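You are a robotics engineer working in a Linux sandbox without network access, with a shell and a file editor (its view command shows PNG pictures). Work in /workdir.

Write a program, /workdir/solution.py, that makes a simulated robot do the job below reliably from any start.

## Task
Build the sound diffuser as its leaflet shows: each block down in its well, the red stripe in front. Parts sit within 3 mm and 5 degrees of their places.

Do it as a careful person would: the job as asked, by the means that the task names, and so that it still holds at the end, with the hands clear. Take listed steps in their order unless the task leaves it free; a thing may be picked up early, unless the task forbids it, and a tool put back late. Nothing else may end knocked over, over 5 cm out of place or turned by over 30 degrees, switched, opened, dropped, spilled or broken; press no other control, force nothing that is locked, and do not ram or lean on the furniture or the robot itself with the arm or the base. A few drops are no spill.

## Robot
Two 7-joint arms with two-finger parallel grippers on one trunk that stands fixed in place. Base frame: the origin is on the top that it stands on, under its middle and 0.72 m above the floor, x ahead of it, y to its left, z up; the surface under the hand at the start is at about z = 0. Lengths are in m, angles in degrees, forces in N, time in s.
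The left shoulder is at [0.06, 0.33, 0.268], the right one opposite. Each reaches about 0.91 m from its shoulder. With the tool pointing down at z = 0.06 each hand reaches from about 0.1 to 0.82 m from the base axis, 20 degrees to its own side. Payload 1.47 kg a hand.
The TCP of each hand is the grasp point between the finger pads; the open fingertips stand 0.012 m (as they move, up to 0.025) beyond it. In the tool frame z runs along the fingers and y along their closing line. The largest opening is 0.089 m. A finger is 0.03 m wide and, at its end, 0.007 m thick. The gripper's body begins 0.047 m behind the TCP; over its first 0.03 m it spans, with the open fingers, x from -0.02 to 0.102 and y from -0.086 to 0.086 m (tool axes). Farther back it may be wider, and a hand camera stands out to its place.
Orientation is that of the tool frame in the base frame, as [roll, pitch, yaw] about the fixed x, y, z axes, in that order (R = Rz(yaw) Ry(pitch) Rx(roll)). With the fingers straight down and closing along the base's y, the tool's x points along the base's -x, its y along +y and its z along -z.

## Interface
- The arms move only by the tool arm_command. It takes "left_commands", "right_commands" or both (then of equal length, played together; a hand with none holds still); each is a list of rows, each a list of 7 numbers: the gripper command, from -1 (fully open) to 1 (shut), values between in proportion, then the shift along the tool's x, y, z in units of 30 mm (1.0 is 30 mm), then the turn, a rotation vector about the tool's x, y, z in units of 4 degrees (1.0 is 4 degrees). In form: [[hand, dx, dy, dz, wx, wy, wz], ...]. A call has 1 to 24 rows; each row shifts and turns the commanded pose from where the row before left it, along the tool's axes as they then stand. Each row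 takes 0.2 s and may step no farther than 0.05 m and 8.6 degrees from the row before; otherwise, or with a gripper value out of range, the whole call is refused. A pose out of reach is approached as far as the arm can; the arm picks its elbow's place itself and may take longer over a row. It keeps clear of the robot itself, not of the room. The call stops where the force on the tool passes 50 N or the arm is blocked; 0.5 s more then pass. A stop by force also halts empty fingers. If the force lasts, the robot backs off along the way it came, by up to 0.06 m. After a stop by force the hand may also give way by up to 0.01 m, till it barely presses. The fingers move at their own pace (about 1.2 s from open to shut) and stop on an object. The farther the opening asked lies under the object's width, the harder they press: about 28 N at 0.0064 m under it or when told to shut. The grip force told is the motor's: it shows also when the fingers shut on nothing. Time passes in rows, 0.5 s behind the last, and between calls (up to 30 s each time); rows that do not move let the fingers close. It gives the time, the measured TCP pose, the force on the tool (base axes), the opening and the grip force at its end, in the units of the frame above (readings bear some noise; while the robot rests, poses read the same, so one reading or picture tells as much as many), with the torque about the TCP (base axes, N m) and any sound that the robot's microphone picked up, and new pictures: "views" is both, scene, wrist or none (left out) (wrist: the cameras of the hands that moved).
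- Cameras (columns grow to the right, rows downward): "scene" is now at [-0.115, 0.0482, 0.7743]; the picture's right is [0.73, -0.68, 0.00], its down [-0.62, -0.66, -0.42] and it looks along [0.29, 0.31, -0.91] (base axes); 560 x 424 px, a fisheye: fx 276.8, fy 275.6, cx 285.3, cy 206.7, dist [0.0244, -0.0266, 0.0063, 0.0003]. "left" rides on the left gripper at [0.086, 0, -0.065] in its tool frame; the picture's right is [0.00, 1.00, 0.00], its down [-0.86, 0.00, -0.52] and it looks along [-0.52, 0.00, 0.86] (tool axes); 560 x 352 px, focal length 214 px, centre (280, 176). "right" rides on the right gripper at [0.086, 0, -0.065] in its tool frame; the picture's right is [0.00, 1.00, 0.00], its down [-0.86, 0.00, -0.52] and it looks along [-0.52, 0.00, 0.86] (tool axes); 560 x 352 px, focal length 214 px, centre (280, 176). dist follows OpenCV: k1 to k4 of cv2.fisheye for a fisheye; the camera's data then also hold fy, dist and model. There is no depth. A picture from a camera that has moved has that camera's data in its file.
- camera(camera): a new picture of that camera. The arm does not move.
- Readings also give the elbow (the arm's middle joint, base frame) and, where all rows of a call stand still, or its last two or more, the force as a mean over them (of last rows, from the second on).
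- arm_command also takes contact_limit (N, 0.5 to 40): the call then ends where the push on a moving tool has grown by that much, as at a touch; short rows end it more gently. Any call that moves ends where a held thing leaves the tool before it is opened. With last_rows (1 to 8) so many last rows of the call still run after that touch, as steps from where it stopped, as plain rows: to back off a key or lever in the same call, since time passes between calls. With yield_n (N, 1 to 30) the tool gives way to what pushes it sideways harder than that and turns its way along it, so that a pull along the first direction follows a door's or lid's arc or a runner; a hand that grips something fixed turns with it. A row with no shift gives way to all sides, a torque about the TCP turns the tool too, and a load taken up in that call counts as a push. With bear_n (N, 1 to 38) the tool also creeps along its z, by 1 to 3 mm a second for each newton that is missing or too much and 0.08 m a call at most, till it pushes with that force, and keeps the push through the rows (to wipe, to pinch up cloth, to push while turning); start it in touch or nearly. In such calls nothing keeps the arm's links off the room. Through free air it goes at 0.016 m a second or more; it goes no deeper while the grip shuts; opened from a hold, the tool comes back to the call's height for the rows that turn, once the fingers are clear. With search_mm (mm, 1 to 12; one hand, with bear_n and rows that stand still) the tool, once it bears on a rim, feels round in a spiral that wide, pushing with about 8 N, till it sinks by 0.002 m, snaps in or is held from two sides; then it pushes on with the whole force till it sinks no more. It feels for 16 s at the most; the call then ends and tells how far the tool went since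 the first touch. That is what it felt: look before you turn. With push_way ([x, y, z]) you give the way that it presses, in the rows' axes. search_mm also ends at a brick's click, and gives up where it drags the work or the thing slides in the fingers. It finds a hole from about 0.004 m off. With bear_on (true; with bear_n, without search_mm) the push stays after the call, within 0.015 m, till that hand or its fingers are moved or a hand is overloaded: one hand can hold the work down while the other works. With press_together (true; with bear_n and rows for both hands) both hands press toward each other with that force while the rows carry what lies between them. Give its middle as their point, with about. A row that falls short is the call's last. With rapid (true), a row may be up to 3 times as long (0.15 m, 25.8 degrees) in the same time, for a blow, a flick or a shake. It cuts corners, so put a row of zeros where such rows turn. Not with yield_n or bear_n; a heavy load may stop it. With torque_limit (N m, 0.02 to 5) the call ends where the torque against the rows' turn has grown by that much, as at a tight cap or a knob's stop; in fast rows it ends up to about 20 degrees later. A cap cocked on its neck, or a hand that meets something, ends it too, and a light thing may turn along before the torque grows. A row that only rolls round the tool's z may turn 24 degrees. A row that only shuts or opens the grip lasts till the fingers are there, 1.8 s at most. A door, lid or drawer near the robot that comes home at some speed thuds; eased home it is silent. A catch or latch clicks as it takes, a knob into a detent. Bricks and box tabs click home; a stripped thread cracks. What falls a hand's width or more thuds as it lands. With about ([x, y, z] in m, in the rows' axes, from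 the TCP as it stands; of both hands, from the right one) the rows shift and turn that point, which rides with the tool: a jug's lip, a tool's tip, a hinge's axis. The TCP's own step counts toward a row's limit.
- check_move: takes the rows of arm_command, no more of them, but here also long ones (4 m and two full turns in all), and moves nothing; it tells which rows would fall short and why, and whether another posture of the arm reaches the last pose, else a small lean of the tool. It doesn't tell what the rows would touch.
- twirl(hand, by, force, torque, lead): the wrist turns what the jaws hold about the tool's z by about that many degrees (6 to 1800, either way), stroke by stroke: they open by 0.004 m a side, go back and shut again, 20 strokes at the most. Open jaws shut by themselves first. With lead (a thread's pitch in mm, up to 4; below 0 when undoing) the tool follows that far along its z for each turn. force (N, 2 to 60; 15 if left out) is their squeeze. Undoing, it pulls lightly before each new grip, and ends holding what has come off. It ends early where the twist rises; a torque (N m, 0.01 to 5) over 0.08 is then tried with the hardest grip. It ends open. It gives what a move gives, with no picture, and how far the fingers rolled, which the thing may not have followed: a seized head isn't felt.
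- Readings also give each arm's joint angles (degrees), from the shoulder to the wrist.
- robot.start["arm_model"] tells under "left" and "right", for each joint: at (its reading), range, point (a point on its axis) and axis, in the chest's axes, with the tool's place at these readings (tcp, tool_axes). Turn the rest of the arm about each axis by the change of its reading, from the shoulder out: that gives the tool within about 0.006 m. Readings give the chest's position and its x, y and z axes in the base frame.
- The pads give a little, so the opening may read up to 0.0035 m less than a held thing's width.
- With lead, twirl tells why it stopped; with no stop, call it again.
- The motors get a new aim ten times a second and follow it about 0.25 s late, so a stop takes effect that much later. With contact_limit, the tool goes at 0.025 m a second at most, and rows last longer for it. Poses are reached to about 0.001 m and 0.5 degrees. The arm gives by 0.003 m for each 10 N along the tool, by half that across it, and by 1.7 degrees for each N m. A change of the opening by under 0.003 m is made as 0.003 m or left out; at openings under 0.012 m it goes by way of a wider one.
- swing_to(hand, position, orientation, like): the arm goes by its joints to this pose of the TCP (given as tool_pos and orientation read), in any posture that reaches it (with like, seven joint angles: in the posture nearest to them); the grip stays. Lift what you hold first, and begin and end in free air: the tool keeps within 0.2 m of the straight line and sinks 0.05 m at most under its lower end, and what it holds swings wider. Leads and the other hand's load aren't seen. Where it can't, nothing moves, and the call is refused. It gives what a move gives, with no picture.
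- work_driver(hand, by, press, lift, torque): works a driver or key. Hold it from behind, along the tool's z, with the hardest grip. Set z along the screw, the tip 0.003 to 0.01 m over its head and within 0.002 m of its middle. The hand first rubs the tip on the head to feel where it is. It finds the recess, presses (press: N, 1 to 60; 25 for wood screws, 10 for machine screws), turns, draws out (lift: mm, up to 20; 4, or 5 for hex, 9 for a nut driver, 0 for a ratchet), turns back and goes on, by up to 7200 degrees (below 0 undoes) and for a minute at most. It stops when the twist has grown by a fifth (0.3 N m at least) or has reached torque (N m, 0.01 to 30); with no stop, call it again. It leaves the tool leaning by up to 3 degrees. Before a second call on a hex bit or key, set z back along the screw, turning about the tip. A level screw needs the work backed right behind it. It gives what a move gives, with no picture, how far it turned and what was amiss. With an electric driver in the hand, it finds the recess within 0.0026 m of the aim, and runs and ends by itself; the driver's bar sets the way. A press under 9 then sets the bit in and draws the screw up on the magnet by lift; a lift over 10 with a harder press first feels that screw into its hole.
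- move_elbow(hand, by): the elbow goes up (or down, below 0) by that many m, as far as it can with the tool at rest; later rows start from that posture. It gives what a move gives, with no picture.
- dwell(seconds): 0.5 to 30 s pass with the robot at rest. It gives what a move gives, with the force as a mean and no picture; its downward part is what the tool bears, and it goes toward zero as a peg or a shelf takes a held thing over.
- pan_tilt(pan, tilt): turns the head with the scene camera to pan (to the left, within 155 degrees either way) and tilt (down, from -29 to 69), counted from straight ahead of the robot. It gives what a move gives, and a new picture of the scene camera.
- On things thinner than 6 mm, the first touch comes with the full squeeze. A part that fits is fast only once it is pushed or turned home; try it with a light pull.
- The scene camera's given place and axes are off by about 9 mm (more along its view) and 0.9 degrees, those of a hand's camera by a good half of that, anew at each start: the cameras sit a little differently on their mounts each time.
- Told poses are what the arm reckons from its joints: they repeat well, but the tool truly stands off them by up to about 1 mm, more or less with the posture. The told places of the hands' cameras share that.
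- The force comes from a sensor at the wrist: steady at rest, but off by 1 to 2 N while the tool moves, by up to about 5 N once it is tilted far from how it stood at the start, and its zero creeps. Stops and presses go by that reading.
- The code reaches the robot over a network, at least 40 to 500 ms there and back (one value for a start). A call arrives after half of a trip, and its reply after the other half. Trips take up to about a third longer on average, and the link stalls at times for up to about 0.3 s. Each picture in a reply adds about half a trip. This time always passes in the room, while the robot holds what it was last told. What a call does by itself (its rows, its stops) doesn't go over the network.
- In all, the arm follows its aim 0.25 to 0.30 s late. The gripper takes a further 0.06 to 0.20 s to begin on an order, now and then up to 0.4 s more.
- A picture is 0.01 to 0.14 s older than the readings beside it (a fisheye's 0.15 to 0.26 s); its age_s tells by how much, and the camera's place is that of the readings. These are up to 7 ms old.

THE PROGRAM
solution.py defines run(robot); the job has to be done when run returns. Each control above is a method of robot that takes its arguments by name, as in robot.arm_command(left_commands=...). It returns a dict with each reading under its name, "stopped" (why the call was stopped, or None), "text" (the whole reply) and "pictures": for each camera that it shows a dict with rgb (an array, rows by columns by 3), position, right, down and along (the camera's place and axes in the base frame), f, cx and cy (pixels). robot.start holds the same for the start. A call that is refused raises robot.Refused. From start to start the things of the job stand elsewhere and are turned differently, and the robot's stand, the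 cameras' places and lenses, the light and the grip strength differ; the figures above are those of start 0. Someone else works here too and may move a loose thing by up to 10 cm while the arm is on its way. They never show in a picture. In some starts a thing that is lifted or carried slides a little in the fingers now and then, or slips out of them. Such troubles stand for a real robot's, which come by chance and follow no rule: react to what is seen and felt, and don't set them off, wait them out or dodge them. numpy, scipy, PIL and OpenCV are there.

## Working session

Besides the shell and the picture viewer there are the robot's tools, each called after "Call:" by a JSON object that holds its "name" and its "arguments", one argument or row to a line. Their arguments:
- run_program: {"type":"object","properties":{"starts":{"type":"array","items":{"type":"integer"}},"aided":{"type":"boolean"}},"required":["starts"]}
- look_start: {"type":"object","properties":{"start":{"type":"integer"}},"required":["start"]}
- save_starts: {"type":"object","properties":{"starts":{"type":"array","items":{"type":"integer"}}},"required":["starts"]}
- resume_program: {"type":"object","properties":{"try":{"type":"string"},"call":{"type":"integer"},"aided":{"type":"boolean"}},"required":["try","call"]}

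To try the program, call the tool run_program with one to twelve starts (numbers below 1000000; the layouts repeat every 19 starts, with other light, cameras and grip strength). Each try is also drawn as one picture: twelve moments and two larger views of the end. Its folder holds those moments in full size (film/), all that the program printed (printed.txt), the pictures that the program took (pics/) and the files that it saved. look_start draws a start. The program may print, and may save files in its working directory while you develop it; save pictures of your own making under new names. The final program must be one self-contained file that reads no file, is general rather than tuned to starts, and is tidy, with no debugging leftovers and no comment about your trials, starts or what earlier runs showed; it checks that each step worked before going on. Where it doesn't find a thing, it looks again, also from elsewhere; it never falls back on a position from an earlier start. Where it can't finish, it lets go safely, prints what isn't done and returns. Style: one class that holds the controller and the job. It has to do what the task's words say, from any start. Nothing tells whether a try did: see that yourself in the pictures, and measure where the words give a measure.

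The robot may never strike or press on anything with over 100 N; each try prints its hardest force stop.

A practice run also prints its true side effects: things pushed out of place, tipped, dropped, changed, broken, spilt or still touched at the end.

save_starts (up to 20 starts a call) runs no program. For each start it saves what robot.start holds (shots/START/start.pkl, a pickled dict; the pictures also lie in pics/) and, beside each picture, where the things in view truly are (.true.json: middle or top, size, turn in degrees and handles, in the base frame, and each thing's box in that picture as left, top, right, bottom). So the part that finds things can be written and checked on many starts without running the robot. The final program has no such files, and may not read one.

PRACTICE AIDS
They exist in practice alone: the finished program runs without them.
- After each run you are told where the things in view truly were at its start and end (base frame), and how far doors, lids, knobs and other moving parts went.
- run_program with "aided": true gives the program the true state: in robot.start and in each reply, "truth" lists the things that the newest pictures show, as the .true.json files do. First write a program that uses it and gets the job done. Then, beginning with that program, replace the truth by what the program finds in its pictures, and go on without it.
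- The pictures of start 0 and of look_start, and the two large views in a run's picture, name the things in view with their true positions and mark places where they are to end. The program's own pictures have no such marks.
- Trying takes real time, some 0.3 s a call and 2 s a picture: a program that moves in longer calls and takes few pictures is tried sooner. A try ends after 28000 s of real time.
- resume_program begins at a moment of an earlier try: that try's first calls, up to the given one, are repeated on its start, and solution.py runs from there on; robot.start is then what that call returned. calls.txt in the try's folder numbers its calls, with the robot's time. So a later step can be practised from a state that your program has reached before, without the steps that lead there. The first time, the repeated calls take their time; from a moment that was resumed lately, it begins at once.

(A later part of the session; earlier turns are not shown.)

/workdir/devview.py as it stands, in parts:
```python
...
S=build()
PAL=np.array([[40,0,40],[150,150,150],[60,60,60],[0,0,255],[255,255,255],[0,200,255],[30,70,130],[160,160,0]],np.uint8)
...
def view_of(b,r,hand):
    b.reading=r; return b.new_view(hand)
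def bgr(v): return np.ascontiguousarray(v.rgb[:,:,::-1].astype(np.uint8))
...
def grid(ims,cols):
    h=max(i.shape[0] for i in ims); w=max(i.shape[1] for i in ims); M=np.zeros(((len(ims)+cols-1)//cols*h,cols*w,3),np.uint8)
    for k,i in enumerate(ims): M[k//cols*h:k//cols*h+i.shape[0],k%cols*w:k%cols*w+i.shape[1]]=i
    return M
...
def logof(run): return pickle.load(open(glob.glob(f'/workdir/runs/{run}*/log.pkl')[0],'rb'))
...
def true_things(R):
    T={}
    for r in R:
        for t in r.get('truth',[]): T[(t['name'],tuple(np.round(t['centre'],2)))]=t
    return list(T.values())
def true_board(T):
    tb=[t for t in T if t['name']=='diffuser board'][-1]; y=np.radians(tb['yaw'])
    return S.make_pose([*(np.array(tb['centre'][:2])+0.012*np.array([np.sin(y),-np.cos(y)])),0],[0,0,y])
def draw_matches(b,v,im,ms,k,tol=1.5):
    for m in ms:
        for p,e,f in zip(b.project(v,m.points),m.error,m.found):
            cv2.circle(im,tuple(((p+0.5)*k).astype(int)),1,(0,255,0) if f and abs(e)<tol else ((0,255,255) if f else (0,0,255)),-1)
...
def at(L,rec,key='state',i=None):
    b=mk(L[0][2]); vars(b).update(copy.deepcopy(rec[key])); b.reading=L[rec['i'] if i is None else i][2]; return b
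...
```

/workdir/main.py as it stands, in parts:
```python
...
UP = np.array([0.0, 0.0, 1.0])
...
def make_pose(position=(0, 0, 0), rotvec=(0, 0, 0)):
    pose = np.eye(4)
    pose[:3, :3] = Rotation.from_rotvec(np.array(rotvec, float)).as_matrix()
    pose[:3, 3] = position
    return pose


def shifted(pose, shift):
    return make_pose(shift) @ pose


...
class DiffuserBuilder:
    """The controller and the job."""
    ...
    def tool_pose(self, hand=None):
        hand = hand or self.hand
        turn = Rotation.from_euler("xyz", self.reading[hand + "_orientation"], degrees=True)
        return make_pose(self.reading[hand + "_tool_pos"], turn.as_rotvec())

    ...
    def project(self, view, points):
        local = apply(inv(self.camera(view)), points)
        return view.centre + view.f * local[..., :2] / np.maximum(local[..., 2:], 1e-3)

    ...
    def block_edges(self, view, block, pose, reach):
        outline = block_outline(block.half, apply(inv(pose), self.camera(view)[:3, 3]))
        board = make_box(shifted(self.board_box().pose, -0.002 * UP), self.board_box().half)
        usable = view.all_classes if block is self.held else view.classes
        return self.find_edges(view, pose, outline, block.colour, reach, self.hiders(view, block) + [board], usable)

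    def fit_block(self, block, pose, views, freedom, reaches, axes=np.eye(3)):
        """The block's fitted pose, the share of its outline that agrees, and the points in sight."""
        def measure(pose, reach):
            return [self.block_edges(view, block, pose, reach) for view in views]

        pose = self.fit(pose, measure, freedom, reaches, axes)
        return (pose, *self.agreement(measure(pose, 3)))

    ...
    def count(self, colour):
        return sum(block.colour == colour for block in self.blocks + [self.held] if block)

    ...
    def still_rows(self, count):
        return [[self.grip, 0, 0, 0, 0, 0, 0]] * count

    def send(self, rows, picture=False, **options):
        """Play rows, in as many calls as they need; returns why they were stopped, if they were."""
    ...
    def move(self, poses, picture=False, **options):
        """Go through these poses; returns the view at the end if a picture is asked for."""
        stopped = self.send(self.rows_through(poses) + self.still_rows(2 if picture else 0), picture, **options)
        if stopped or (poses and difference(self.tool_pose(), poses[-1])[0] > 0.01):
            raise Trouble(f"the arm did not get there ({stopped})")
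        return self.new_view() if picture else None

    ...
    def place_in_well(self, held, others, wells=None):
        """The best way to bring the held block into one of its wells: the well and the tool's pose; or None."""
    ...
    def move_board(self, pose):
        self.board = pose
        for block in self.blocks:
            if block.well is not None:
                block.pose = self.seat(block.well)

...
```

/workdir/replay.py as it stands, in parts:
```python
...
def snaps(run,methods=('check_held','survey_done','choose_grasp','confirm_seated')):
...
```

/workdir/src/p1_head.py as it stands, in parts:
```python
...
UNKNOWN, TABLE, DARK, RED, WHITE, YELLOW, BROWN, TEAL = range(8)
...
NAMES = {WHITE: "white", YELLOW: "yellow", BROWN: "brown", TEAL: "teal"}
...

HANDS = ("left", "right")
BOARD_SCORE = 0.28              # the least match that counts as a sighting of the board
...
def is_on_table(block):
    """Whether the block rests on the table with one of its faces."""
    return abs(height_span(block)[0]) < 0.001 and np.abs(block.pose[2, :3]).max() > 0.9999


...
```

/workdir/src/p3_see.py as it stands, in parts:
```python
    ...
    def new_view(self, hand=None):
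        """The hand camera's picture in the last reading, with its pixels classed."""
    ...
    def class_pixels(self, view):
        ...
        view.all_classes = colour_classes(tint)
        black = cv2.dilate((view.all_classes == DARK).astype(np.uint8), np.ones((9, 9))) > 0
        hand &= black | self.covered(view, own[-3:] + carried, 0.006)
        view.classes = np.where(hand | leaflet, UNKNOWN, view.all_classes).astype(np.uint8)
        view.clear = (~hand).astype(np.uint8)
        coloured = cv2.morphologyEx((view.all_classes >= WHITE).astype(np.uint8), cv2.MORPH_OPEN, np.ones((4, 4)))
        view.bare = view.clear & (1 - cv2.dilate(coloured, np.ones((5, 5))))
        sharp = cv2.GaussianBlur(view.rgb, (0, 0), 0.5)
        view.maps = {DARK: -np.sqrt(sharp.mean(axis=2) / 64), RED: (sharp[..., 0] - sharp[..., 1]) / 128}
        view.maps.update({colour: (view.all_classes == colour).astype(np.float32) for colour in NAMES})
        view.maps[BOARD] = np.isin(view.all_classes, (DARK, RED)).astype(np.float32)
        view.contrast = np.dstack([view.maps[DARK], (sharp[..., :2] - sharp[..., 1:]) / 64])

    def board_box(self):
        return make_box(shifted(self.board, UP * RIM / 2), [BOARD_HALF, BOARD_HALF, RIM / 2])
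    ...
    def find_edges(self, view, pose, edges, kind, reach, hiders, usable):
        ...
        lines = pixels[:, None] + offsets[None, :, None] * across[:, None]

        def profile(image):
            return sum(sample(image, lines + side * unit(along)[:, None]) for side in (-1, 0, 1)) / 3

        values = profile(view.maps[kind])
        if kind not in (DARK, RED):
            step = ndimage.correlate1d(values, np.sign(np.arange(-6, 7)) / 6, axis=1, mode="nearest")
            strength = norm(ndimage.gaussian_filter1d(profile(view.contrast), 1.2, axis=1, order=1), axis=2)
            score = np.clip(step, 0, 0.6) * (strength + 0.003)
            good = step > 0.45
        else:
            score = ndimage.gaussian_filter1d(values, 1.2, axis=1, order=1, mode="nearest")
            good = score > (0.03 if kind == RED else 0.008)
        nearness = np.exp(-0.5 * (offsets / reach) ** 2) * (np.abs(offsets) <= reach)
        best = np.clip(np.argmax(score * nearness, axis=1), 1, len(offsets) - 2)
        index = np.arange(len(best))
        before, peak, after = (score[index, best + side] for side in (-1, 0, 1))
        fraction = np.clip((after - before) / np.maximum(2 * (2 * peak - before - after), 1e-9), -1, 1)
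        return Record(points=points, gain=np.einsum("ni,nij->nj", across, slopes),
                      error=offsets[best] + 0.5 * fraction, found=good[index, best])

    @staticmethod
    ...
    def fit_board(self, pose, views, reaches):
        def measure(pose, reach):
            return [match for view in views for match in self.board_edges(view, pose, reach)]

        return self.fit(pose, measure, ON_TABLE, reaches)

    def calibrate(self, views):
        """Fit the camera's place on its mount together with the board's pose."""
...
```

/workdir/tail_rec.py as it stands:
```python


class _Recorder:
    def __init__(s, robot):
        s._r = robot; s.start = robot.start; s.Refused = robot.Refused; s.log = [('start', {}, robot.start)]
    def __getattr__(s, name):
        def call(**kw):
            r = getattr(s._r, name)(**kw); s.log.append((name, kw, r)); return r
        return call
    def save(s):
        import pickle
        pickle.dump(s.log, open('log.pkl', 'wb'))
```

```bash
cd /workdir && for s in 14 0 6 9 12 5; do echo "== $s"; grep seated runs/014_start$s/notes.txt | awk '{printf "%s%s:%s/%s/%s ", $1,substr($3,1,1),$7,$9,$11}' | cut -c1-700; echo; done; cat > t17.py <<'E'
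from devview import *
run=sys.argv[1]; L=logof(run)
rec=[r for r in snaps(run) if r['name']=='survey'][int(sys.argv[2])]
b=at(L,rec); b.board=rec['after']['board']; b.move_board(b.board)
R=[L[i][2] for i in range(rec['i']+1,rec['j']+1) if L[i][2].get('pictures')]; V=[view_of(b,r,b.hand) for r in R][:6]
print('board err',((b.board-true_board(true_things(R)))[:2,3]*1000).round(1))
ims=[]
for k in [k for k in b.blocks if k.well is not None][:2]:
    pose,share,n=b.fit_block(k,k.pose,V,S.UP_AND_DOWN,(4,3,2)); print(k.well,(pose-k.pose)[:3,3]*1000,share,n)
    for v in V:
        K=6; im=cv2.resize(bgr(v),None,fx=K,fy=K,interpolation=cv2.INTER_CUBIC); draw_matches(b,v,im,[b.block_edges(v,k,k.pose,4)],K,1.3)
        c=((b.project(v,k.pose[:3,3])+.5)*K).astype(int); ims.append(cv2.getRectSubPix(im,(210,210),tuple(map(float,c))))
    for v in V:
        im=cv2.resize(PAL[v.classes],None,fx=K,fy=K,interpolation=cv2.INTER_NEAREST); draw_matches(b,v,im,[b.block_edges(v,k,k.pose,4)],K,1.3)
        c=((b.project(v,k.pose[:3,3])+.5)*K).astype(int); ims.append(cv2.getRectSubPix(im,(210,210),tuple(map(float,c))))
cv2.imwrite('tmp/a.png',grid(ims,6))
E
python3 t17.py 014_start9 1
```

```text
== 14
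[266]w:2.3/1.00/112 [266]w:2.0/0.94/117 [266]w:2.1/1.00/128 [266]w:2.3/0.98/126 [266]y:0.2/0.95/108 [604]w:1.6/1.00/76 [604]w:1.0/1.00/64 [604]w:1.3/1.00/53 [604]w:0.9/1.00/78 [604]y:-0.2/0.92/89 [604]y:1.6/0.95/58 [604]y:0.1/0.85/68 [604]y:2.3/0.76/66 [604]b:-0.9/0.68/92 [604]b:-1.1/0.63/86 [604]b:-0.5/0.82/85 [604]b:1.1/0.73/77 [604]t:-0.7/0.94/87 [604]t:-0.2/0.97/97 [630]w:1.5/1.00/77 [630]w:0.8/1.00/64 [630]w:1.2/1.00/54 [630]w:1.2/1.00/82 [630]y:0.1/0.90/88 [630]y:1.5/0.91/58 [630]y:0.4/0.71/72 [630]y:2.2/0.74/70 [630]b:-0.9/0.67/93 [630]b:-1.0/0.60/82 [630]b:-0.7/0.74/85 [630]b:1.1/0.74/80 [630]t:-0.7/0.92/88 [630]t:-0.4/0.97/97 [656]w:1.4/0.95/79 [656]w:0.9/1.00/64 [656]w:1.3/1.00/53 

== 0
[255]w:1.2/1.00/120 [255]w:1.8/1.00/112 [255]w:1.3/0.96/112 [255]w:1.4/0.93/107 [313]w:1.1/1.00/120 [313]w:1.9/1.00/112 [313]w:1.0/0.96/134 [313]w:0.9/0.97/132 [507]w:1.6/0.99/125 [507]w:2.4/0.99/112 [507]w:1.6/0.96/114 [507]w:1.9/0.94/105 [507]y:0.8/0.98/122 [507]y:1.6/0.96/120 [552]w:1.4/1.00/123 [552]w:2.1/0.98/112 [552]w:1.1/0.98/108 [552]w:1.0/0.94/100 [552]y:0.8/0.98/122 [552]y:1.0/0.99/118 [716]w:1.6/1.00/128 [716]w:2.3/0.99/115 [716]w:1.2/0.97/135 [716]w:0.9/0.95/132 [716]y:0.4/0.99/143 [716]y:1.0/0.96/137 [716]y:0.5/0.91/185 [808]w:1.2/0.98/120 [808]w:1.7/0.98/116 [808]w:1.0/0.97/137 [808]w:0.8/0.94/132 [808]y:0.4/1.00/145 [808]y:0.9/0.99/136 [808]y:0.2/0.92/186 [900]w:1.6/0.98/126 

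== 6
[243]w:4.8/0.80/114 [372]w:5.4/0.95/136 [372]w:3.8/0.80/112 [549]w:2.8/0.79/138 [549]w:6.3/0.91/130 

== 9
[325]w:2.1/0.85/170 [325]w:3.4/0.91/184 [325]w:2.9/0.92/192 [325]w:4.5/0.87/176 [325]y:1.5/0.92/198 [325]y:2.3/0.96/204 [325]y:1.9/0.97/184 [502]w:2.3/0.83/143 [502]y:1.2/0.97/122 [502]y:2.7/0.99/136 [502]y:2.8/0.97/136 [502]w:3.8/0.99/128 [502]w:5.3/0.97/120 [502]w:3.9/0.95/128 [542]w:2.6/0.87/143 [542]y:1.2/0.99/123 [726]y:0.8/0.90/151 [726]w:2.6/0.85/163 [726]w:3.9/0.99/151 [726]w:5.3/0.99/120 [964]y:0.3/0.93/192 [964]y:2.5/0.98/152 [964]w:2.6/0.92/146 [964]w:3.2/0.94/196 [964]w:4.1/0.95/168 [1183]y:1.2/0.94/193 [1183]y:2.6/0.98/196 [1183]y:2.0/0.99/144 [1183]w:2.7/0.89/148 [1183]w:3.0/0.92/188 [1183]w:4.1/0.90/176 [1370]y:0.9/0.90/108 [1370]y:3.3/0.98/112 [1370]w:2.7/0.88/117 [1370]w:3.7

== 12
[300]w:3.4/0.97/118 [300]w:4.4/0.93/128 [300]w:1.9/0.87/122 [300]w:4.6/0.86/125 [300]y:0.1/0.92/113 [300]y:4.1/0.99/136 [457]w:2.0/0.89/169 [457]y:0.0/0.95/161 [457]w:3.5/0.96/158 [457]w:4.4/0.94/139 [457]w:4.3/0.97/120 [662]w:2.0/0.96/117 [662]y:0.3/0.93/98 [662]w:3.5/0.94/127 [662]w:4.3/0.98/128 [662]w:4.7/0.98/128 [662]y:4.0/0.99/137 [817]w:1.9/0.88/120 [817]y:0.9/0.97/103 [817]w:3.7/0.91/125 [817]w:4.4/0.98/128 [817]w:4.8/0.98/128 [926]w:2.0/0.88/169 [926]y:0.2/0.99/159 [926]w:3.3/0.93/167 [926]w:4.7/0.78/160 [1004]w:2.2/0.91/169 [1004]y:-0.1/0.96/162 [1004]w:3.8/0.88/163 [1313]w:2.1/0.98/132 [1313]y:-0.1/0.93/136 [1313]y:2.8/0.61/163 [1313]w:2.5/0.97/147 [1313]w:2.8/0.96/135 [1313]w:3.3

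== 5
[419]w:4.2/0.94/108 [419]w:4.4/1.00/113 [419]w:3.1/0.75/143 [419]w:4.3/0.96/133 [419]y:2.0/0.96/157 [419]y:1.4/0.88/140 [419]y:5.7/0.88/128 [419]y:3.8/0.98/141 [419]b:-0.5/0.74/152 [456]y:2.0/0.98/165 [456]y:1.2/0.94/139 [456]b:-0.9/0.80/152 [540]y:2.8/0.96/117 [540]y:1.3/0.92/128 [540]b:0.0/0.84/116 [540]w:5.5/0.96/113 [574]y:1.3/0.94/139 [574]b:-0.2/0.79/156 [779]y:2.2/0.96/110 [779]y:2.7/0.88/112 [779]b:-0.5/0.82/105 [779]w:5.4/1.00/113 [779]w:3.7/0.83/103 [779]w:5.1/0.96/105 [779]w:5.7/0.97/118 [955]y:1.1/0.91/132 [955]b:-0.7/0.77/166 [955]w:3.7/0.91/145 [955]w:3.6/0.97/152 [955]w:3.2/0.95/148 [955]w:2.7/0.76/198 [1236]y:1.4/0.90/124 [1236]y:1.3/0.89/171 [1236]b:-0.4/0.80/154 [1236]w:3.4

board err [0.8 0.1]
(3, 0) [0.1346 0.0572 2.1171] 0.8529411764705882 170
(2, 3) [-0.0036  0.1182  3.3938] 0.907608695652174 184
```

View /workdir/tmp/a.png

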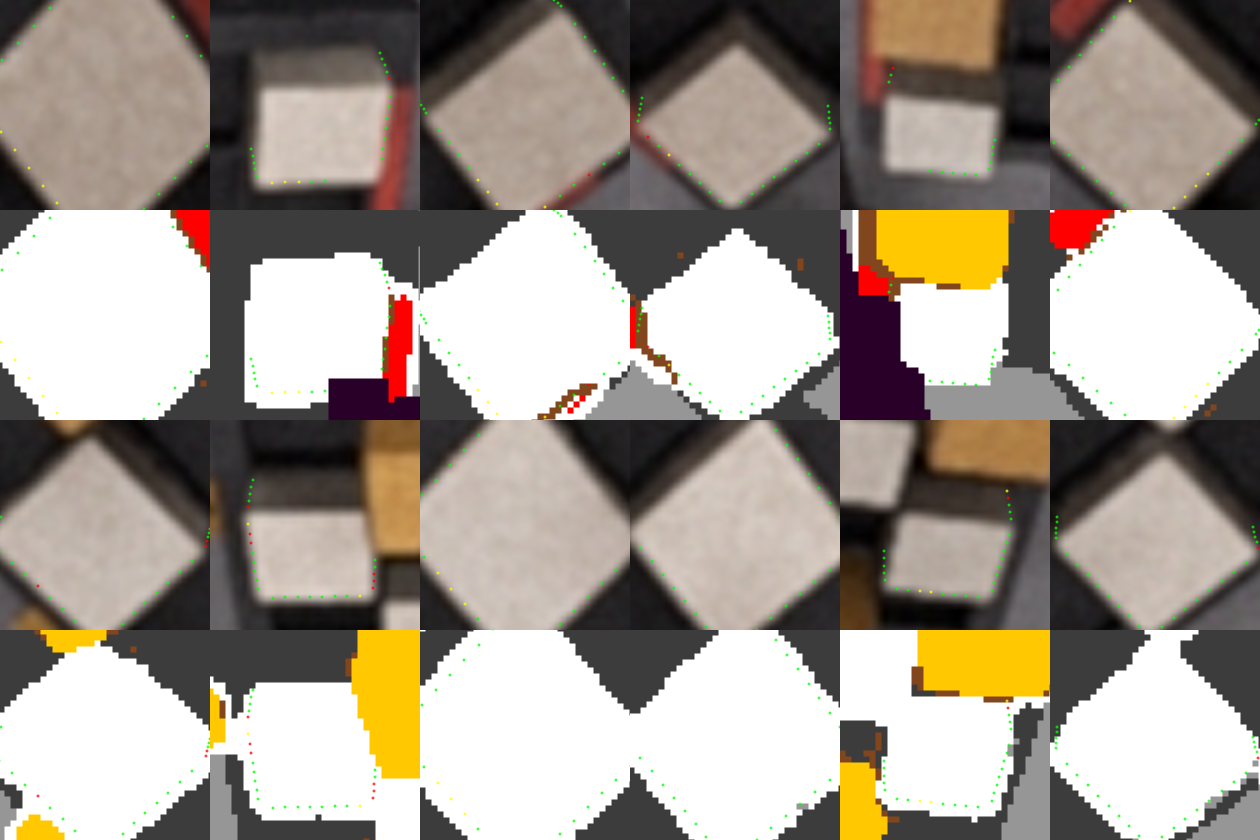

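```bash
cd /workdir && python3 - <<'E'
def sub(f,a,b):
    s=open(f).read(); assert s.count(a)==1,(f,a,s.count(a)); open(f,'w').write(s.replace(a,b))
sub('src/p3_see.py','''        view.maps = {DARK: -np.sqrt(sharp.mean(axis=2) / 64), RED''','''        view.maps = {DARK: -np.sqrt(sharp.mean(axis=2) / 64), RED''')
sub('src/p3_see.py','''        view.contrast = np.dstack([view.maps[DARK], (sharp[..., :2] - sharp[..., 1:]) / 64])
''','''        view.contrast = np.dstack([view.maps[DARK], (sharp[..., :2] - sharp[..., 1:]) / 64])
        view.linear = (sharp / 128) ** EXP
''')
sub('src/p3_see.py','''            strength = norm(ndimage.gaussian_filter1d(profile(view.contrast), 1.2, axis=1, order=1), axis=2)
''','''            step = ndimage.maximum_filter1d(step, MAXF, axis=1)
            strength = norm(ndimage.gaussian_filter1d(profile(view.contrast), 1.2, axis=1, order=1), axis=2)
''')
sub('src/p3_see.py','''        index = np.arange(len(best))
''','''        index = np.arange(len(best))
        found = good[index, best]
        if REFINE:
            score = norm(ndimage.gaussian_filter1d(profile(view.linear), 1.2, axis=1, order=1), axis=2)
            best = np.clip(np.argmax(score * (np.abs(np.arange(len(offsets)) - best[:, None]) <= REFINE), axis=1), 1, len(offsets) - 2)
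''')
sub('src/p3_see.py','found=good[index, best])','found=found)')
sub('src/p1_head.py','HANDS = ("left", "right")','EXP, MAXF, REFINE = 1.0, 1, 0\nHANDS = ("left", "right")')
E
cat > t18.py <<'E'
from devview import *
RUNS=['014_start14','014_start0','014_start6','014_start9','014_start12','014_start5']
def pics(L,rec): return [L[i][2] for i in range(rec['i']+1,rec['j']+1) if L[i][2].get('pictures')]
def evaluate(run):
    L=logof(run); Z=snaps(run); sv=[r for r in Z if r['name']=='survey']
    b=at(L,sv[0],'after'); R=pics(L,sv[0]); V=[view_of(b,r,b.hand) for r in R]; blocks=b.blocks; b.calibrate(V); mount=b.mount
    dz={c:[] for c in S.NAMES}; sh=[]
    for rec in sv[1:3]:
        b=at(L,rec); b.mount=mount; b.move_board(rec['after']['board']); R=pics(L,rec)[:6]; V=[view_of(b,r,b.hand) for r in R]
        b.move_board(b.fit_board(b.board,V,(3,2)))
        for k in b.blocks:
            if k.well is not None:
                p,s,n=b.fit_block(k,k.pose,V,S.UP_AND_DOWN,(4,3,2)); dz[k.colour].append((p-k.pose)[2,3]*1000); sh.append(s)
    eb=[]; ek=[]
    for rec in [r for r in Z if r['name']=='check_held' and not L[r['i']][1].get('bear_n')][:8]:
        b=at(L,rec); b.mount=mount; v=b.new_view(); p=b.fit_board(b.board,[v],(4,3,3,2))
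        if any(t['name']=='diffuser board' for t in b.reading['truth']): eb.append((p-true_board(b.reading['truth']))[:2,3]*1000)
    for rec in [r for r in Z if r['name']=='take' and r['after']['held'] is not None][:8]:
        b=at(L,rec); b.mount=mount; r=pics(L,rec)[0]; v=view_of(b,r,b.hand); T=L[rec['j']][2]
        k=min(b.blocks,key=lambda k:np.linalg.norm(k.pose[:2,3]-T[b.hand+'_tool_pos'][:2]))
        if not S.is_on_table(k): continue
        p,s,n=b.fit_block(k,k.pose,[v],S.ON_TABLE,(6,4,3,2)); t=min(r['truth'],key=lambda t:np.linalg.norm(p[:3,3]-t['centre']))
        e=(p[:3,3]-t['centre'])@v.tool[:3,:3]*1000
        if np.abs(e).max()<5: ek.append(e[:2])
    ek=np.array(ek)
    print(run[4:].ljust(8),'mount',(mount[:3,3]*1000).round(1),'dz',' '.join('%s %.1f±%.1f'%(S.NAMES[c][0],np.mean(d),np.std(d)) for c,d in dz.items() if d),'sh %.2f'%np.mean(sh),'board rms %.2f'%np.sqrt(np.mean(np.square(eb))),'block',ek.mean(0).round(1),ek.std(0).round(1))
if __name__=='__main__':
    for v in sys.argv[1:]:
        S.EXP,S.MAXF,S.REFINE=eval(v); print('==',v)
        for run in RUNS: evaluate(run)
E
python3 -c "import devview"; (python3 t18.py 1,1,0 1,1,3 > tmp/o1 & python3 t18.py 2.2,1,3 1,5,2 > tmp/o2; wait); cat tmp/o1 tmp/o2
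```

```text
== 1,1,0
start14  mount [ 3.9 -0.8  8. ] dz w 1.7±0.5 y 0.8±1.0 b -0.3±0.9 t -0.5±0.2 sh 0.90 board rms 0.50 block [0.  0.3] [0.4 0.4]
start0   mount [ 4.2  1.8 -7.6] dz w 1.3±0.3 sh 0.98 board rms 0.48 block [ 0.1 -0.1] [0.6 0.5]
start6   mount [ 5.6  2.  -5.2] dz w 4.7±0.6 sh 0.86 board rms 2.11 block [-0.8 -0. ] [0.2 0.4]
start9   mount [  2.1 -11.8   0.7] dz w 3.5±1.0 y 2.1±0.6 sh 0.93 board rms 0.47 block [0.2 0.2] [0.3 0.4]
start12  mount [ 0.7 -1.7 -6.6] dz w 3.6±1.0 y 1.4±1.9 sh 0.93 board rms 0.71 block [-0.5  0.5] [0.4 0.5]
start5   mount [-0.3 -2.2  9.8] dz w 4.0±0.5 y 2.7±1.6 b -0.7±0.2 sh 0.90 board rms 0.63 block [-0.1  0.4] [0.7 0.4]
== 1,1,3
start14  mount [ 3.9 -0.8  7.9] dz w 0.1±0.3 y -0.6±0.3 b -0.2±1.1 t -0.5±0.2 sh 0.88 board rms 0.46 block [0.2 0.2] [0.4 0.4]
start0   mount [ 4.3  1.7 -7.6] dz w 0.1±0.4 sh 0.97 board rms 0.54 block [ 0.2 -0.1] [0.6 0.5]
start6   mount [ 5.8  1.8 -5.1] dz w 2.6±0.6 sh 0.92 board rms 2.13 block [-0.5  0.1] [0.2 0.4]
start9   mount [  2.3 -11.7   0.7] dz w 1.6±0.5 y 0.8±0.3 sh 0.92 board rms 0.49 block [0.5 0.2] [0.2 0.3]
start12  mount [ 0.7 -1.8 -6.5] dz w 1.2±0.4 y 0.1±1.0 sh 0.93 board rms 0.60 block [-0.3  0.4] [0.4 0.5]
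start5   mount [-0.3 -2.3  9.8] dz w 2.2±0.1 y 1.6±0.7 b -0.6±0.1 sh 0.89 board rms 0.51 block [0.1 0.5] [0.6 0.4]
== 2.2,1,3
start14  mount [ 3.7 -0.8  8. ] dz w -1.6±0.8 y -1.9±0.9 b -0.5±1.2 t -0.1±0.6 sh 0.82 board rms 0.59 block [0.4 0.1] [0.4 0.4]
start0   mount [ 3.8  1.6 -7.6] dz w -1.2±0.5 sh 0.92 board rms 0.59 block [ 0.3 -0.3] [0.6 0.5]
start6   mount [ 5.9  1.5 -4.8] dz w -0.0±0.8 sh 0.86 board rms 2.05 block [-0.3  0.1] [0.3 0.4]
start9   mount [  2.2 -11.8   0.9] dz w -0.5±0.2 y -0.7±0.3 sh 0.88 board rms 0.51 block [0.9 0.2] [0.1 0.4]
start12  mount [ 0.6 -2.  -6.1] dz w -1.2±0.4 y -1.6±0.5 sh 0.88 board rms 0.60 block [0.  0.4] [0.5 0.5]
start5   mount [-0.5 -2.3 10. ] dz w -0.1±0.4 y -0.0±0.4 b -0.0±0.1 sh 0.84 board rms 0.74 block [0.3 0.4] [0.5 0.4]
== 1,5,2
start14  mount [ 3.8 -0.9  8. ] dz w 0.3±0.3 y -0.4±0.4 b -0.1±1.1 t -0.4±0.2 sh 0.92 board rms 0.47 block [0.2 0.3] [0.4 0.4]
start0   mount [ 4.2  1.7 -7.5] dz w 0.4±0.3 sh 0.97 board rms 0.52 block [ 0.2 -0.1] [0.6 0.5]
start6   mount [ 5.8  1.9 -5.1] dz w 2.7±0.6 sh 0.92 board rms 2.13 block [-0.6  0. ] [0.2 0.4]
start9   mount [  2.2 -11.8   0.7] dz w 1.8±0.5 y 0.9±0.3 sh 0.93 board rms 0.51 block [0.5 0.3] [0.2 0.3]
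start12  mount [ 0.7 -1.8 -6.5] dz w 1.4±0.4 y 0.3±1.0 sh 0.94 board rms 0.61 block [-0.4  0.4] [0.4 0.5]
start5   mount [-0.2 -2.3  9.8] dz w 2.4±0.1 y 1.7±0.7 b -0.5±0.1 sh 0.90 board rms 0.53 block [0.1 0.5] [0.6 0.4]
```

```bash
cd /workdir && (python3 t18.py 1.5,5,2 > tmp/o1 & python3 t18.py 1.6,5,3 > tmp/o2; wait); cat tmp/o1 tmp/o2; grep -v seated runs/014_start6/notes.txt | head -42 | cut -c1-130; tail -12 runs/014_start6/notes.txt | cut -c1-130
```

```text
== 1.5,5,2
start14  mount [ 3.8 -0.9  8.1] dz w -0.5±0.4 y -1.1±0.4 b -0.2±1.2 t -0.4±0.2 sh 0.90 board rms 0.54 block [0.3 0.2] [0.4 0.4]
start0   mount [ 4.1  1.6 -7.5] dz w -0.3±0.3 sh 0.95 board rms 0.53 block [ 0.2 -0.1] [0.6 0.5]
start6   mount [ 5.9  1.7 -5. ] dz w 1.4±0.6 sh 0.91 board rms 2.10 block [-0.4  0.1] [0.2 0.4]
start9   mount [  2.1 -11.8   0.9] dz w 0.8±0.3 y 0.3±0.3 sh 0.91 board rms 0.51 block [0.7 0.2] [0.2 0.3]
start12  mount [ 0.7 -1.8 -6.3] dz w 0.2±0.2 y -0.5±0.7 sh 0.92 board rms 0.58 block [-0.2  0.4] [0.4 0.5]
start5   mount [-0.3 -2.3 10. ] dz w 1.3±0.2 y 1.0±0.5 b -0.2±0.1 sh 0.89 board rms 0.65 block [0.2 0.4] [0.6 0.4]
== 1.6,5,3
start14  mount [ 3.8 -0.9  8. ] dz w -0.9±0.5 y -1.3±0.4 b -0.4±1.1 t -0.4±0.3 sh 0.90 board rms 0.54 block [0.3 0.2] [0.4 0.4]
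start0   mount [ 3.9  1.6 -7.6] dz w -0.7±0.4 sh 0.95 board rms 0.57 block [ 0.3 -0.2] [0.6 0.5]
start6   mount [ 5.9  1.6 -4.9] dz w 1.1±0.7 sh 0.91 board rms 2.10 block [-0.4  0.1] [0.2 0.4]
start9   mount [  2.2 -11.8   0.9] dz w 0.4±0.3 y -0.0±0.2 sh 0.91 board rms 0.50 block [0.7 0.2] [0.1 0.3]
start12  mount [ 0.6 -1.9 -6.3] dz w -0.2±0.3 y -0.8±0.7 sh 0.92 board rms 0.54 block [-0.1  0.4] [0.4 0.5]
start5   mount [-0.4 -2.3 10. ] dz w 0.8±0.2 y 0.7±0.5 b -0.3±0.1 sh 0.88 board rms 0.71 block [0.3 0.4] [0.6 0.4]
[106] take white at [ 0.181  -0.2955  0.015 ] moved 1.1 lean 22 heading -6 open 0.064 cost -0.19
[123] held [ 2.2 -0.7  1.1] [-0.  0. -0.] share 0.81 fits 8
[129] set down at [ 0.251 -0.619  0.015] high 1.0 lean 22
[139] take white at [ 0.2614 -0.1904  0.015 ] moved 1.9 lean 0 heading -38 open 0.064 cost -0.79
[151] held [ 1.8 -0.7  1.9] [ 0.  0. -0.] share 0.92 fits 1
[151] board [-0.2  0.2] [ 1.   48.    0.97 67.  ]
[154] held [-1.6 -0.  -0.6] [ 0. -0.  0.] share 0.92 fits 1
[160] set down at [ 0.291 -0.259  0.015] high 0.4 lean 0
[165] take white at [ 0.2912 -0.2584  0.015 ] moved 1.0 lean 0 heading -48 open 0.064 cost -0.76
[176] held [ 1.5 -0.6  1.2] [0. 0. 0.] share 0.92 fits 1
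[176] board [ 0.1 -0. ] [ 1. 44.  1. 67.]
[199] insert (3, 0) high 0.2 off [-9.9 -3.1] F [2.3, 0.6, 10.2] 
[199] held [-0.4  0.   1.5] [-0.  0. -0.] share 1.00 fits 1
[208] take white at [ 0.1741 -0.58    0.015 ] moved 0.4 lean 0 heading 99 open 0.064 cost -0.82
[220] held [ 0.9 -0.5  1. ] [-0.  0. -0.] share 0.96 fits 1
[220] board [ 0.2 -2.9] [  0.31  58.     0.42 100.  ]
[220] TROUBLE the board is not where it was
[247] held [ 0.1 -0.6  0.5] [-0. -0.  0.] share 1.00 fits 1
[247] board [-0.1  0.3] [  0.91  64.     1.   113.  ]
[250] held [-1.2  0.5 -1.2] [0. 0. 0.] share 0.98 fits 1
[256] set down at [ 0.291 -0.259  0.015] high 0.3 lean 0
[260] take white at [ 0.291  -0.2598  0.015 ] moved 0.4 lean 0 heading -48 open 0.064 cost -0.76
[271] held [ 1.1 -0.5  1.8] [ 0.  0. -0.] share 0.90 fits 1
[271] board [-0.2  0. ] [  0.98  44.     0.99 120.  ]
[294] insert (2, 3) high 1.4 off [-6.4 -0.2] F [9.7, -1.9, 6.8] 
[294] held [0.3 0.1 0.7] [-0.  0.  0.] share 0.86 fits 8
[301] take white at [ 0.2894 -0.5016  0.0464] moved 4.1 lean 5 heading 33 open 0.064 cost -0.75
[303] take white at [ 0.2897 -0.5026  0.047 ] moved 2.0 lean 2 heading 32 open 0.064 cost -0.55
[311] held [-2.4  0.4 -4.7] [0. 0. 0.] share 0.83 fits 8
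[311] board [-4.8  0.4] [  0.92  65.     0.89 119.  ]
[333] insert (3, 0) high 0.4 off [-9.4  0.1] F [2.7, -3.1, 11.2] 
[333] held [-0.3 -0.2  1. ] [-0.  0. -0.] share 0.81 fits 3
[338] take white at [ 0.2506 -0.6184  0.015 ] moved 0.5 lean 0 heading 57 open 0.064 cost -0.82
[350] held [1.2 0.6 0.9] [0. 0. 0.] share 0.85 fits 4
[350] board [ 0.5 -1.8] [ 0.53 59.    0.2  46.  ]
[350] TROUBLE the board is not where it was
[382] held [-1.2 -0.4 -1.3] [ 0. -0. -0.] share 0.88 fits 2
[388] set down at [ 0.191 -0.619  0.015] high -0.0 lean 0
[396] take white at [ 0.2764 -0.5038  0.0458] moved 1.5 lean 2 heading -57 open 0.064 cost -0.71
[404] held [-1.8  0.1 -2.6] [0. 0. 0.] share 0.96 fits 1
[404] board [-0.6  0.8] [ 1.   36.    0.95 44.  ]
[427] insert (3, 0) high 1.5 off [-5.1  0.7] F [0.1, -1.4, 6.4] 
[1789] held [-1.   0.4 -1. ] [ 0. -0. -0.] share 0.90 fits 1
[1795] set down at [ 0.191 -0.619  0.015] high 0.4 lean 0
[1799] take white at [ 0.1917 -0.6193  0.015 ] moved 0.7 lean 0 heading 65 open 0.064 cost -0.82
[1811] held [ 1.4 -0.2  2.4] [-0.  0. -0.] share 0.85 fits 3
[1811] board [-0.   0.1] [ 0.93 60.    0.96 49.  ]
[1815] held [-1.5 -0.2 -2. ] [-0. -0. -0.] share 0.88 fits 1
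[1821] set down at [ 0.191 -0.619  0.015] high 0.4 lean 0
[1827] take white at [ 0.1909 -0.6191  0.015 ] moved 0.3 lean 0 heading -25 open 0.064 cost -0.82
[1839] held [ 0.2 -1.   1.2] [-0.  0. -0.] share 0.85 fits 8
[1839] board [-0.1 -0.4] [  0.86  49.     0.96 121.  ]
[1844] held [-0.4  0.5 -0.9] [-0. -0. -0.] share 0.88 fits 1
[1850] set down at [ 0.191 -0.619  0.015] high 0.5 lean 0
```

```bash
cd /workdir && sed -i 's/^EXP, MAXF, REFINE = 1.0, 1, 0/EXP, MAXF, REFINE = 1.6, 5, 3/' src/p1_head.py && cat > mkexp.py <<'E'
"""mkexp.py RUN NAME INDEX TAILFILE: solution.py = main + embedded snapshot + tail; prints the call to resume from."""
import sys, base64, zlib
from devview import *
run,name,idx,tail=sys.argv[1:5]
rec=[r for r in snaps(run) if r['name']==name][int(idx)]
blob=base64.b64encode(zlib.compress(pickle.dumps(rec['state']))).decode()
L=logof(run)
open('solution.py','w').write(open('main.py').read()+open('tail_rec.py').read()+f'\nimport pickle, base64, zlib\nSTATE=pickle.loads(zlib.decompress(base64.b64decode("{blob}")))\nARMS={L[0][2]["arm_model"]!r}\n'+open(tail).read())
print('log index',rec['i'],'time',rec['t'])
E
cat > exp1.py <<'E'
def run(robot):
    rec=_Recorder(robot); rec.start=dict(robot.start,arm_model=ARMS); b=DiffuserBuilder(rec); vars(b).update(STATE)
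    well=(1,2); H=b.hand
    for dx,dy,yaw,opt in [(0,0,0,{}),(.8,0,0,{}),(1.5,0,0,{}),(2.2,0,0,{}),(-.8,0,0,{}),(-1.5,0,0,{}),(0,.8,0,{}),(0,1.5,0,{}),(0,-.8,0,{}),(0,-1.5,0,{}),(1.2,1.2,0,{}),(0,0,2,{}),(0,0,-3.5,{}),
                          (1.5,0,0,dict(yield_n=2)),(0,1.5,0,dict(yield_n=2)),(0,0,0,dict(yield_n=2))]:
        tool=b.place_in_well(b.held,b.blocks,[well])[1]
        v=b.move([shifted(tool,UP*0.08)],picture=True); p=b.fit_board(b.board,[v],(4,3,2)); moved=(p-b.board)[:2,3]*1000; b.move_board(p)
        tool=b.place_in_well(b.held,b.blocks,[well])[1]; aim=tool@make_pose([dx/1000,dy/1000,0],[0,0,np.radians(yaw)])
        b.move([shifted(aim,UP*0.016)]); t0=b.reading['time_s']; out=[]
        for n in (6,6):
            s=b.send(b.still_rows(n),bear_n=7,**opt); d=inv(tool)@b.tool_pose()
            out.append('%.1fs %s F%s %s'%(b.reading['time_s']-t0,(d[:3,3]*1000).round(1),b.reading[H+'_contact_force'],(s or '')[:50]))
        print('board',moved.round(1),'|',dx,dy,yaw,opt,*out)
    rec.save()
E
python3 mkexp.py 014_start14 check_held 0 exp1.py; grep -n " 6[01]\.[0-9]" runs/014_start14/calls.txt | cut -c1-150 | head; head -3 runs/014_start14/calls.txt | cut -c1-200
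```

```text
log index 18 time 60.8
18:18 60.8 s arm_command
1 6.9 s arm_command
2 7.8 s arm_command
3 10.2 s swing_to
```

Call:
{"name": "resume_program", "arguments": {
  "try": "014_start14",
  "call": 18,
  "aided": true
}}

```text
start 14: the program ran to its end; ended at 163 s after 64 calls; force stops 0; side effects: df white2 is still touched; picture: runs/015_start14/film.png
truly, at the start (base frame, m): diffuser board middle [0.458, 0.38, 0.019], turned 90.0 degrees; white diffuser block middle [0.651, 0.325, 0.015], turned 117.0 degrees; white diffuser block middle [0.554, 0.546, 0.015], turned 100.0 degrees; white diffuser block middle [0.558, 0.143, 0.015], turned 68.0 degrees; white diffuser block middle [0.604, 0.685, 0.015], turned 91.0 degrees; yellow diffuser block middle [0.485, 0.233, 0.026], turned 66.0 degrees; yellow diffuser block middle [0.672, 0.452, 0.026], turned -95.0 degrees; yellow diffuser block middle [0.398, 0.227, 0.026], turned 75.0 degrees; yellow diffuser block middle [0.468, 0.581, 0.026], turned 66.0 degrees; brown diffuser block middle [0.476, 0.138, 0.037], turned 76.0 degrees; brown diffuser block middle [0.39, 0.531, 0.037], turned 110.0 degrees; brown diffuser block middle [0.663, 0.166, 0.037], turned 71.0 degrees; brown diffuser block middle [0.498, 0.646, 0.037], turned 94.0 degrees; teal diffuser block middle [0.398, 0.144, 0.048], turned 95.0 degrees; teal diffuser block middle [0.502, 0.066, 0.048], turned 114.0 degrees; teal diffuser block middle [0.382, 0.631, 0.048], turned 120.0 degrees
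truly, at the end (base frame, m): diffuser board middle [0.455, 0.38, 0.019], turned 90.0 degrees; white diffuser block middle [0.651, 0.325, 0.015], turned 117.0 degrees; white diffuser block middle [0.554, 0.546, 0.015], turned 100.0 degrees; white diffuser block middle [0.444, 0.359, 0.041], turned 89.0 degrees; white diffuser block middle [0.604, 0.685, 0.015], turned 91.0 degrees; yellow diffuser block middle [0.485, 0.233, 0.026], turned 66.0 degrees; yellow diffuser block middle [0.398, 0.227, 0.026], turned 75.0 degrees; yellow diffuser block middle [0.468, 0.581, 0.026], turned 66.0 degrees; brown diffuser block middle [0.476, 0.138, 0.037], turned 76.0 degrees; brown diffuser block middle [0.39, 0.531, 0.037], turned 110.0 degrees; brown diffuser block middle [0.663, 0.166, 0.037], turned 71.0 degrees; brown diffuser block middle [0.498, 0.646, 0.037], turned 94.0 degrees; teal diffuser block middle [0.398, 0.144, 0.048], turned 95.0 degrees; teal diffuser block middle [0.502, 0.066, 0.048], turned 114.0 degrees; teal diffuser block middle [0.382, 0.631, 0.048], turned 120.0 degrees; teal diffuser block middle [0.338, 0.084, 0.048], turned -180.0 degrees
board [-0.1 -0.1] | 0 0 0 {} 1.8s [-1.5  0.2 -2. ] F[2.1, -0.1, 0.5]  3.7s [-1.2  0.1  0.2] F[0.7, -1.4, 7.5] 
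board [-0.3  0.4] | 0.8 0 0 {} 1.8s [-0.7  0.2 -9.5] F[-4.2, -0.2, 7.6]  3.7s [-0.8  0.3 -9.3] F[-3.0, -0.2, 5.4] 
board [-0.2 -0.3] | 1.5 0 0 {} 1.9s [-0.8  0.1 -9.2] F[-4.1, -0.6, 7.8]  3.7s [-0.9  0.2 -2.7] F[0.8, -1.9, 0.7] 
board [0.  0.2] | 2.2 0 0 {} 1.8s [  0.1  -0.4 -10.6] F[-4.7, -0.4, 7.4]  3.7s [ -0.1  -0.4 -10.3] F[-4.9, -0.4, 7.2] 
board [-0.2 -0.4] | -0.8 0 0 {} 1.9s [-1.2  0.  -3.4] F[2.0, -2.0, 1.3]  3.7s [-0.7 -0.2  0.2] F[0.6, -1.4, 7.8] 
board [-0.2  0.2] | -1.5 0 0 {} 1.9s [-1.6 -0.2 -4.7] F[3.3, -0.9, 1.1]  3.7s [-1.1  0.   0.2] F[2.0, -0.3, 6.6] 
board [-0.4  0.2] | 0 0.8 0 {} 1.8s [-1.3  0.3 -1.3] F[1.9, -1.6, 1.1]  3.7s [-1.1  0.2  0.1] F[1.6, -1.2, 5.8] 
board [-0.7 -0.3] | 0 1.5 0 {} 1.8s [-1.2  0.9 -0.8] F[2.0, 0.9, 0.4]  3.7s [-1.1  1.   0.4] F[0.2, -0.8, 6.7] 
board [-0.6  0.1] | 0 -0.8 0 {} 1.9s [-0.7  0.2 -9.2] F[-0.5, -3.5, 6.5]  3.7s [-0.8 -0.1  0.5] F[-0.9, -4.1, 6.8] 
board [0.  0.2] | 0 -1.5 0 {} 1.9s [-0.9  0.1 -9.4] F[-0.8, -3.5, 6.4]  3.7s [-1.   0.2 -9.2] F[-0.7, -3.6, 6.2] 
board [ 0.  -0.4] | 1.2 1.2 0 {} 1.9s [-0.8  0.8 -9.2] F[-2.1, 0.4, 6.9]  3.7s [-0.8  1.   0.1] F[-1.3, 1.1, 3.4] 
board [-0.   0.2] | 0 0 2 {} 1.8s [-1.3  0.6 -4. ] F[2.2, -1.3, 1.5]  3.7s [-0.7  0.7  0.3] F[1.8, -1.2, 7.7] 
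board [-0.5 -0.1] | 0 0 -3.5 {} 1.9s [-1.4  0.3 -9.8] F[-2.3, 0.5, 7.1]  3.8s [-1.4  0.3 -9.8] F[-2.4, 0.3, 7.2] 
board [0.3 0.1] | 1.5 0 0 {'yield_n': 2} 1.9s [-1.2 -0.3 -9.3] F[-0.5, -1.2, 4.1]  3.7s [-2.1  0.2 -6.4] F[1.5, -1.3, 0.5] 
board [0.1 0.1] | 0 1.5 0 {'yield_n': 2} 1.8s [-1.7  1.3 -3.4] F[1.8, 0.8, 1.2]  3.7s [-1.   0.9  0.3] F[-0.5, 1.0, 7.1] 
board [-0.7  0.1] | 0 0 0 {'yield_n': 2} 1.8s [-1.   0.2  0.3] F[0.8, -2.3, 2.3]  3.7s [-0.8  0.3  0.4] F[-1.2, -0.9, 6.9]
```

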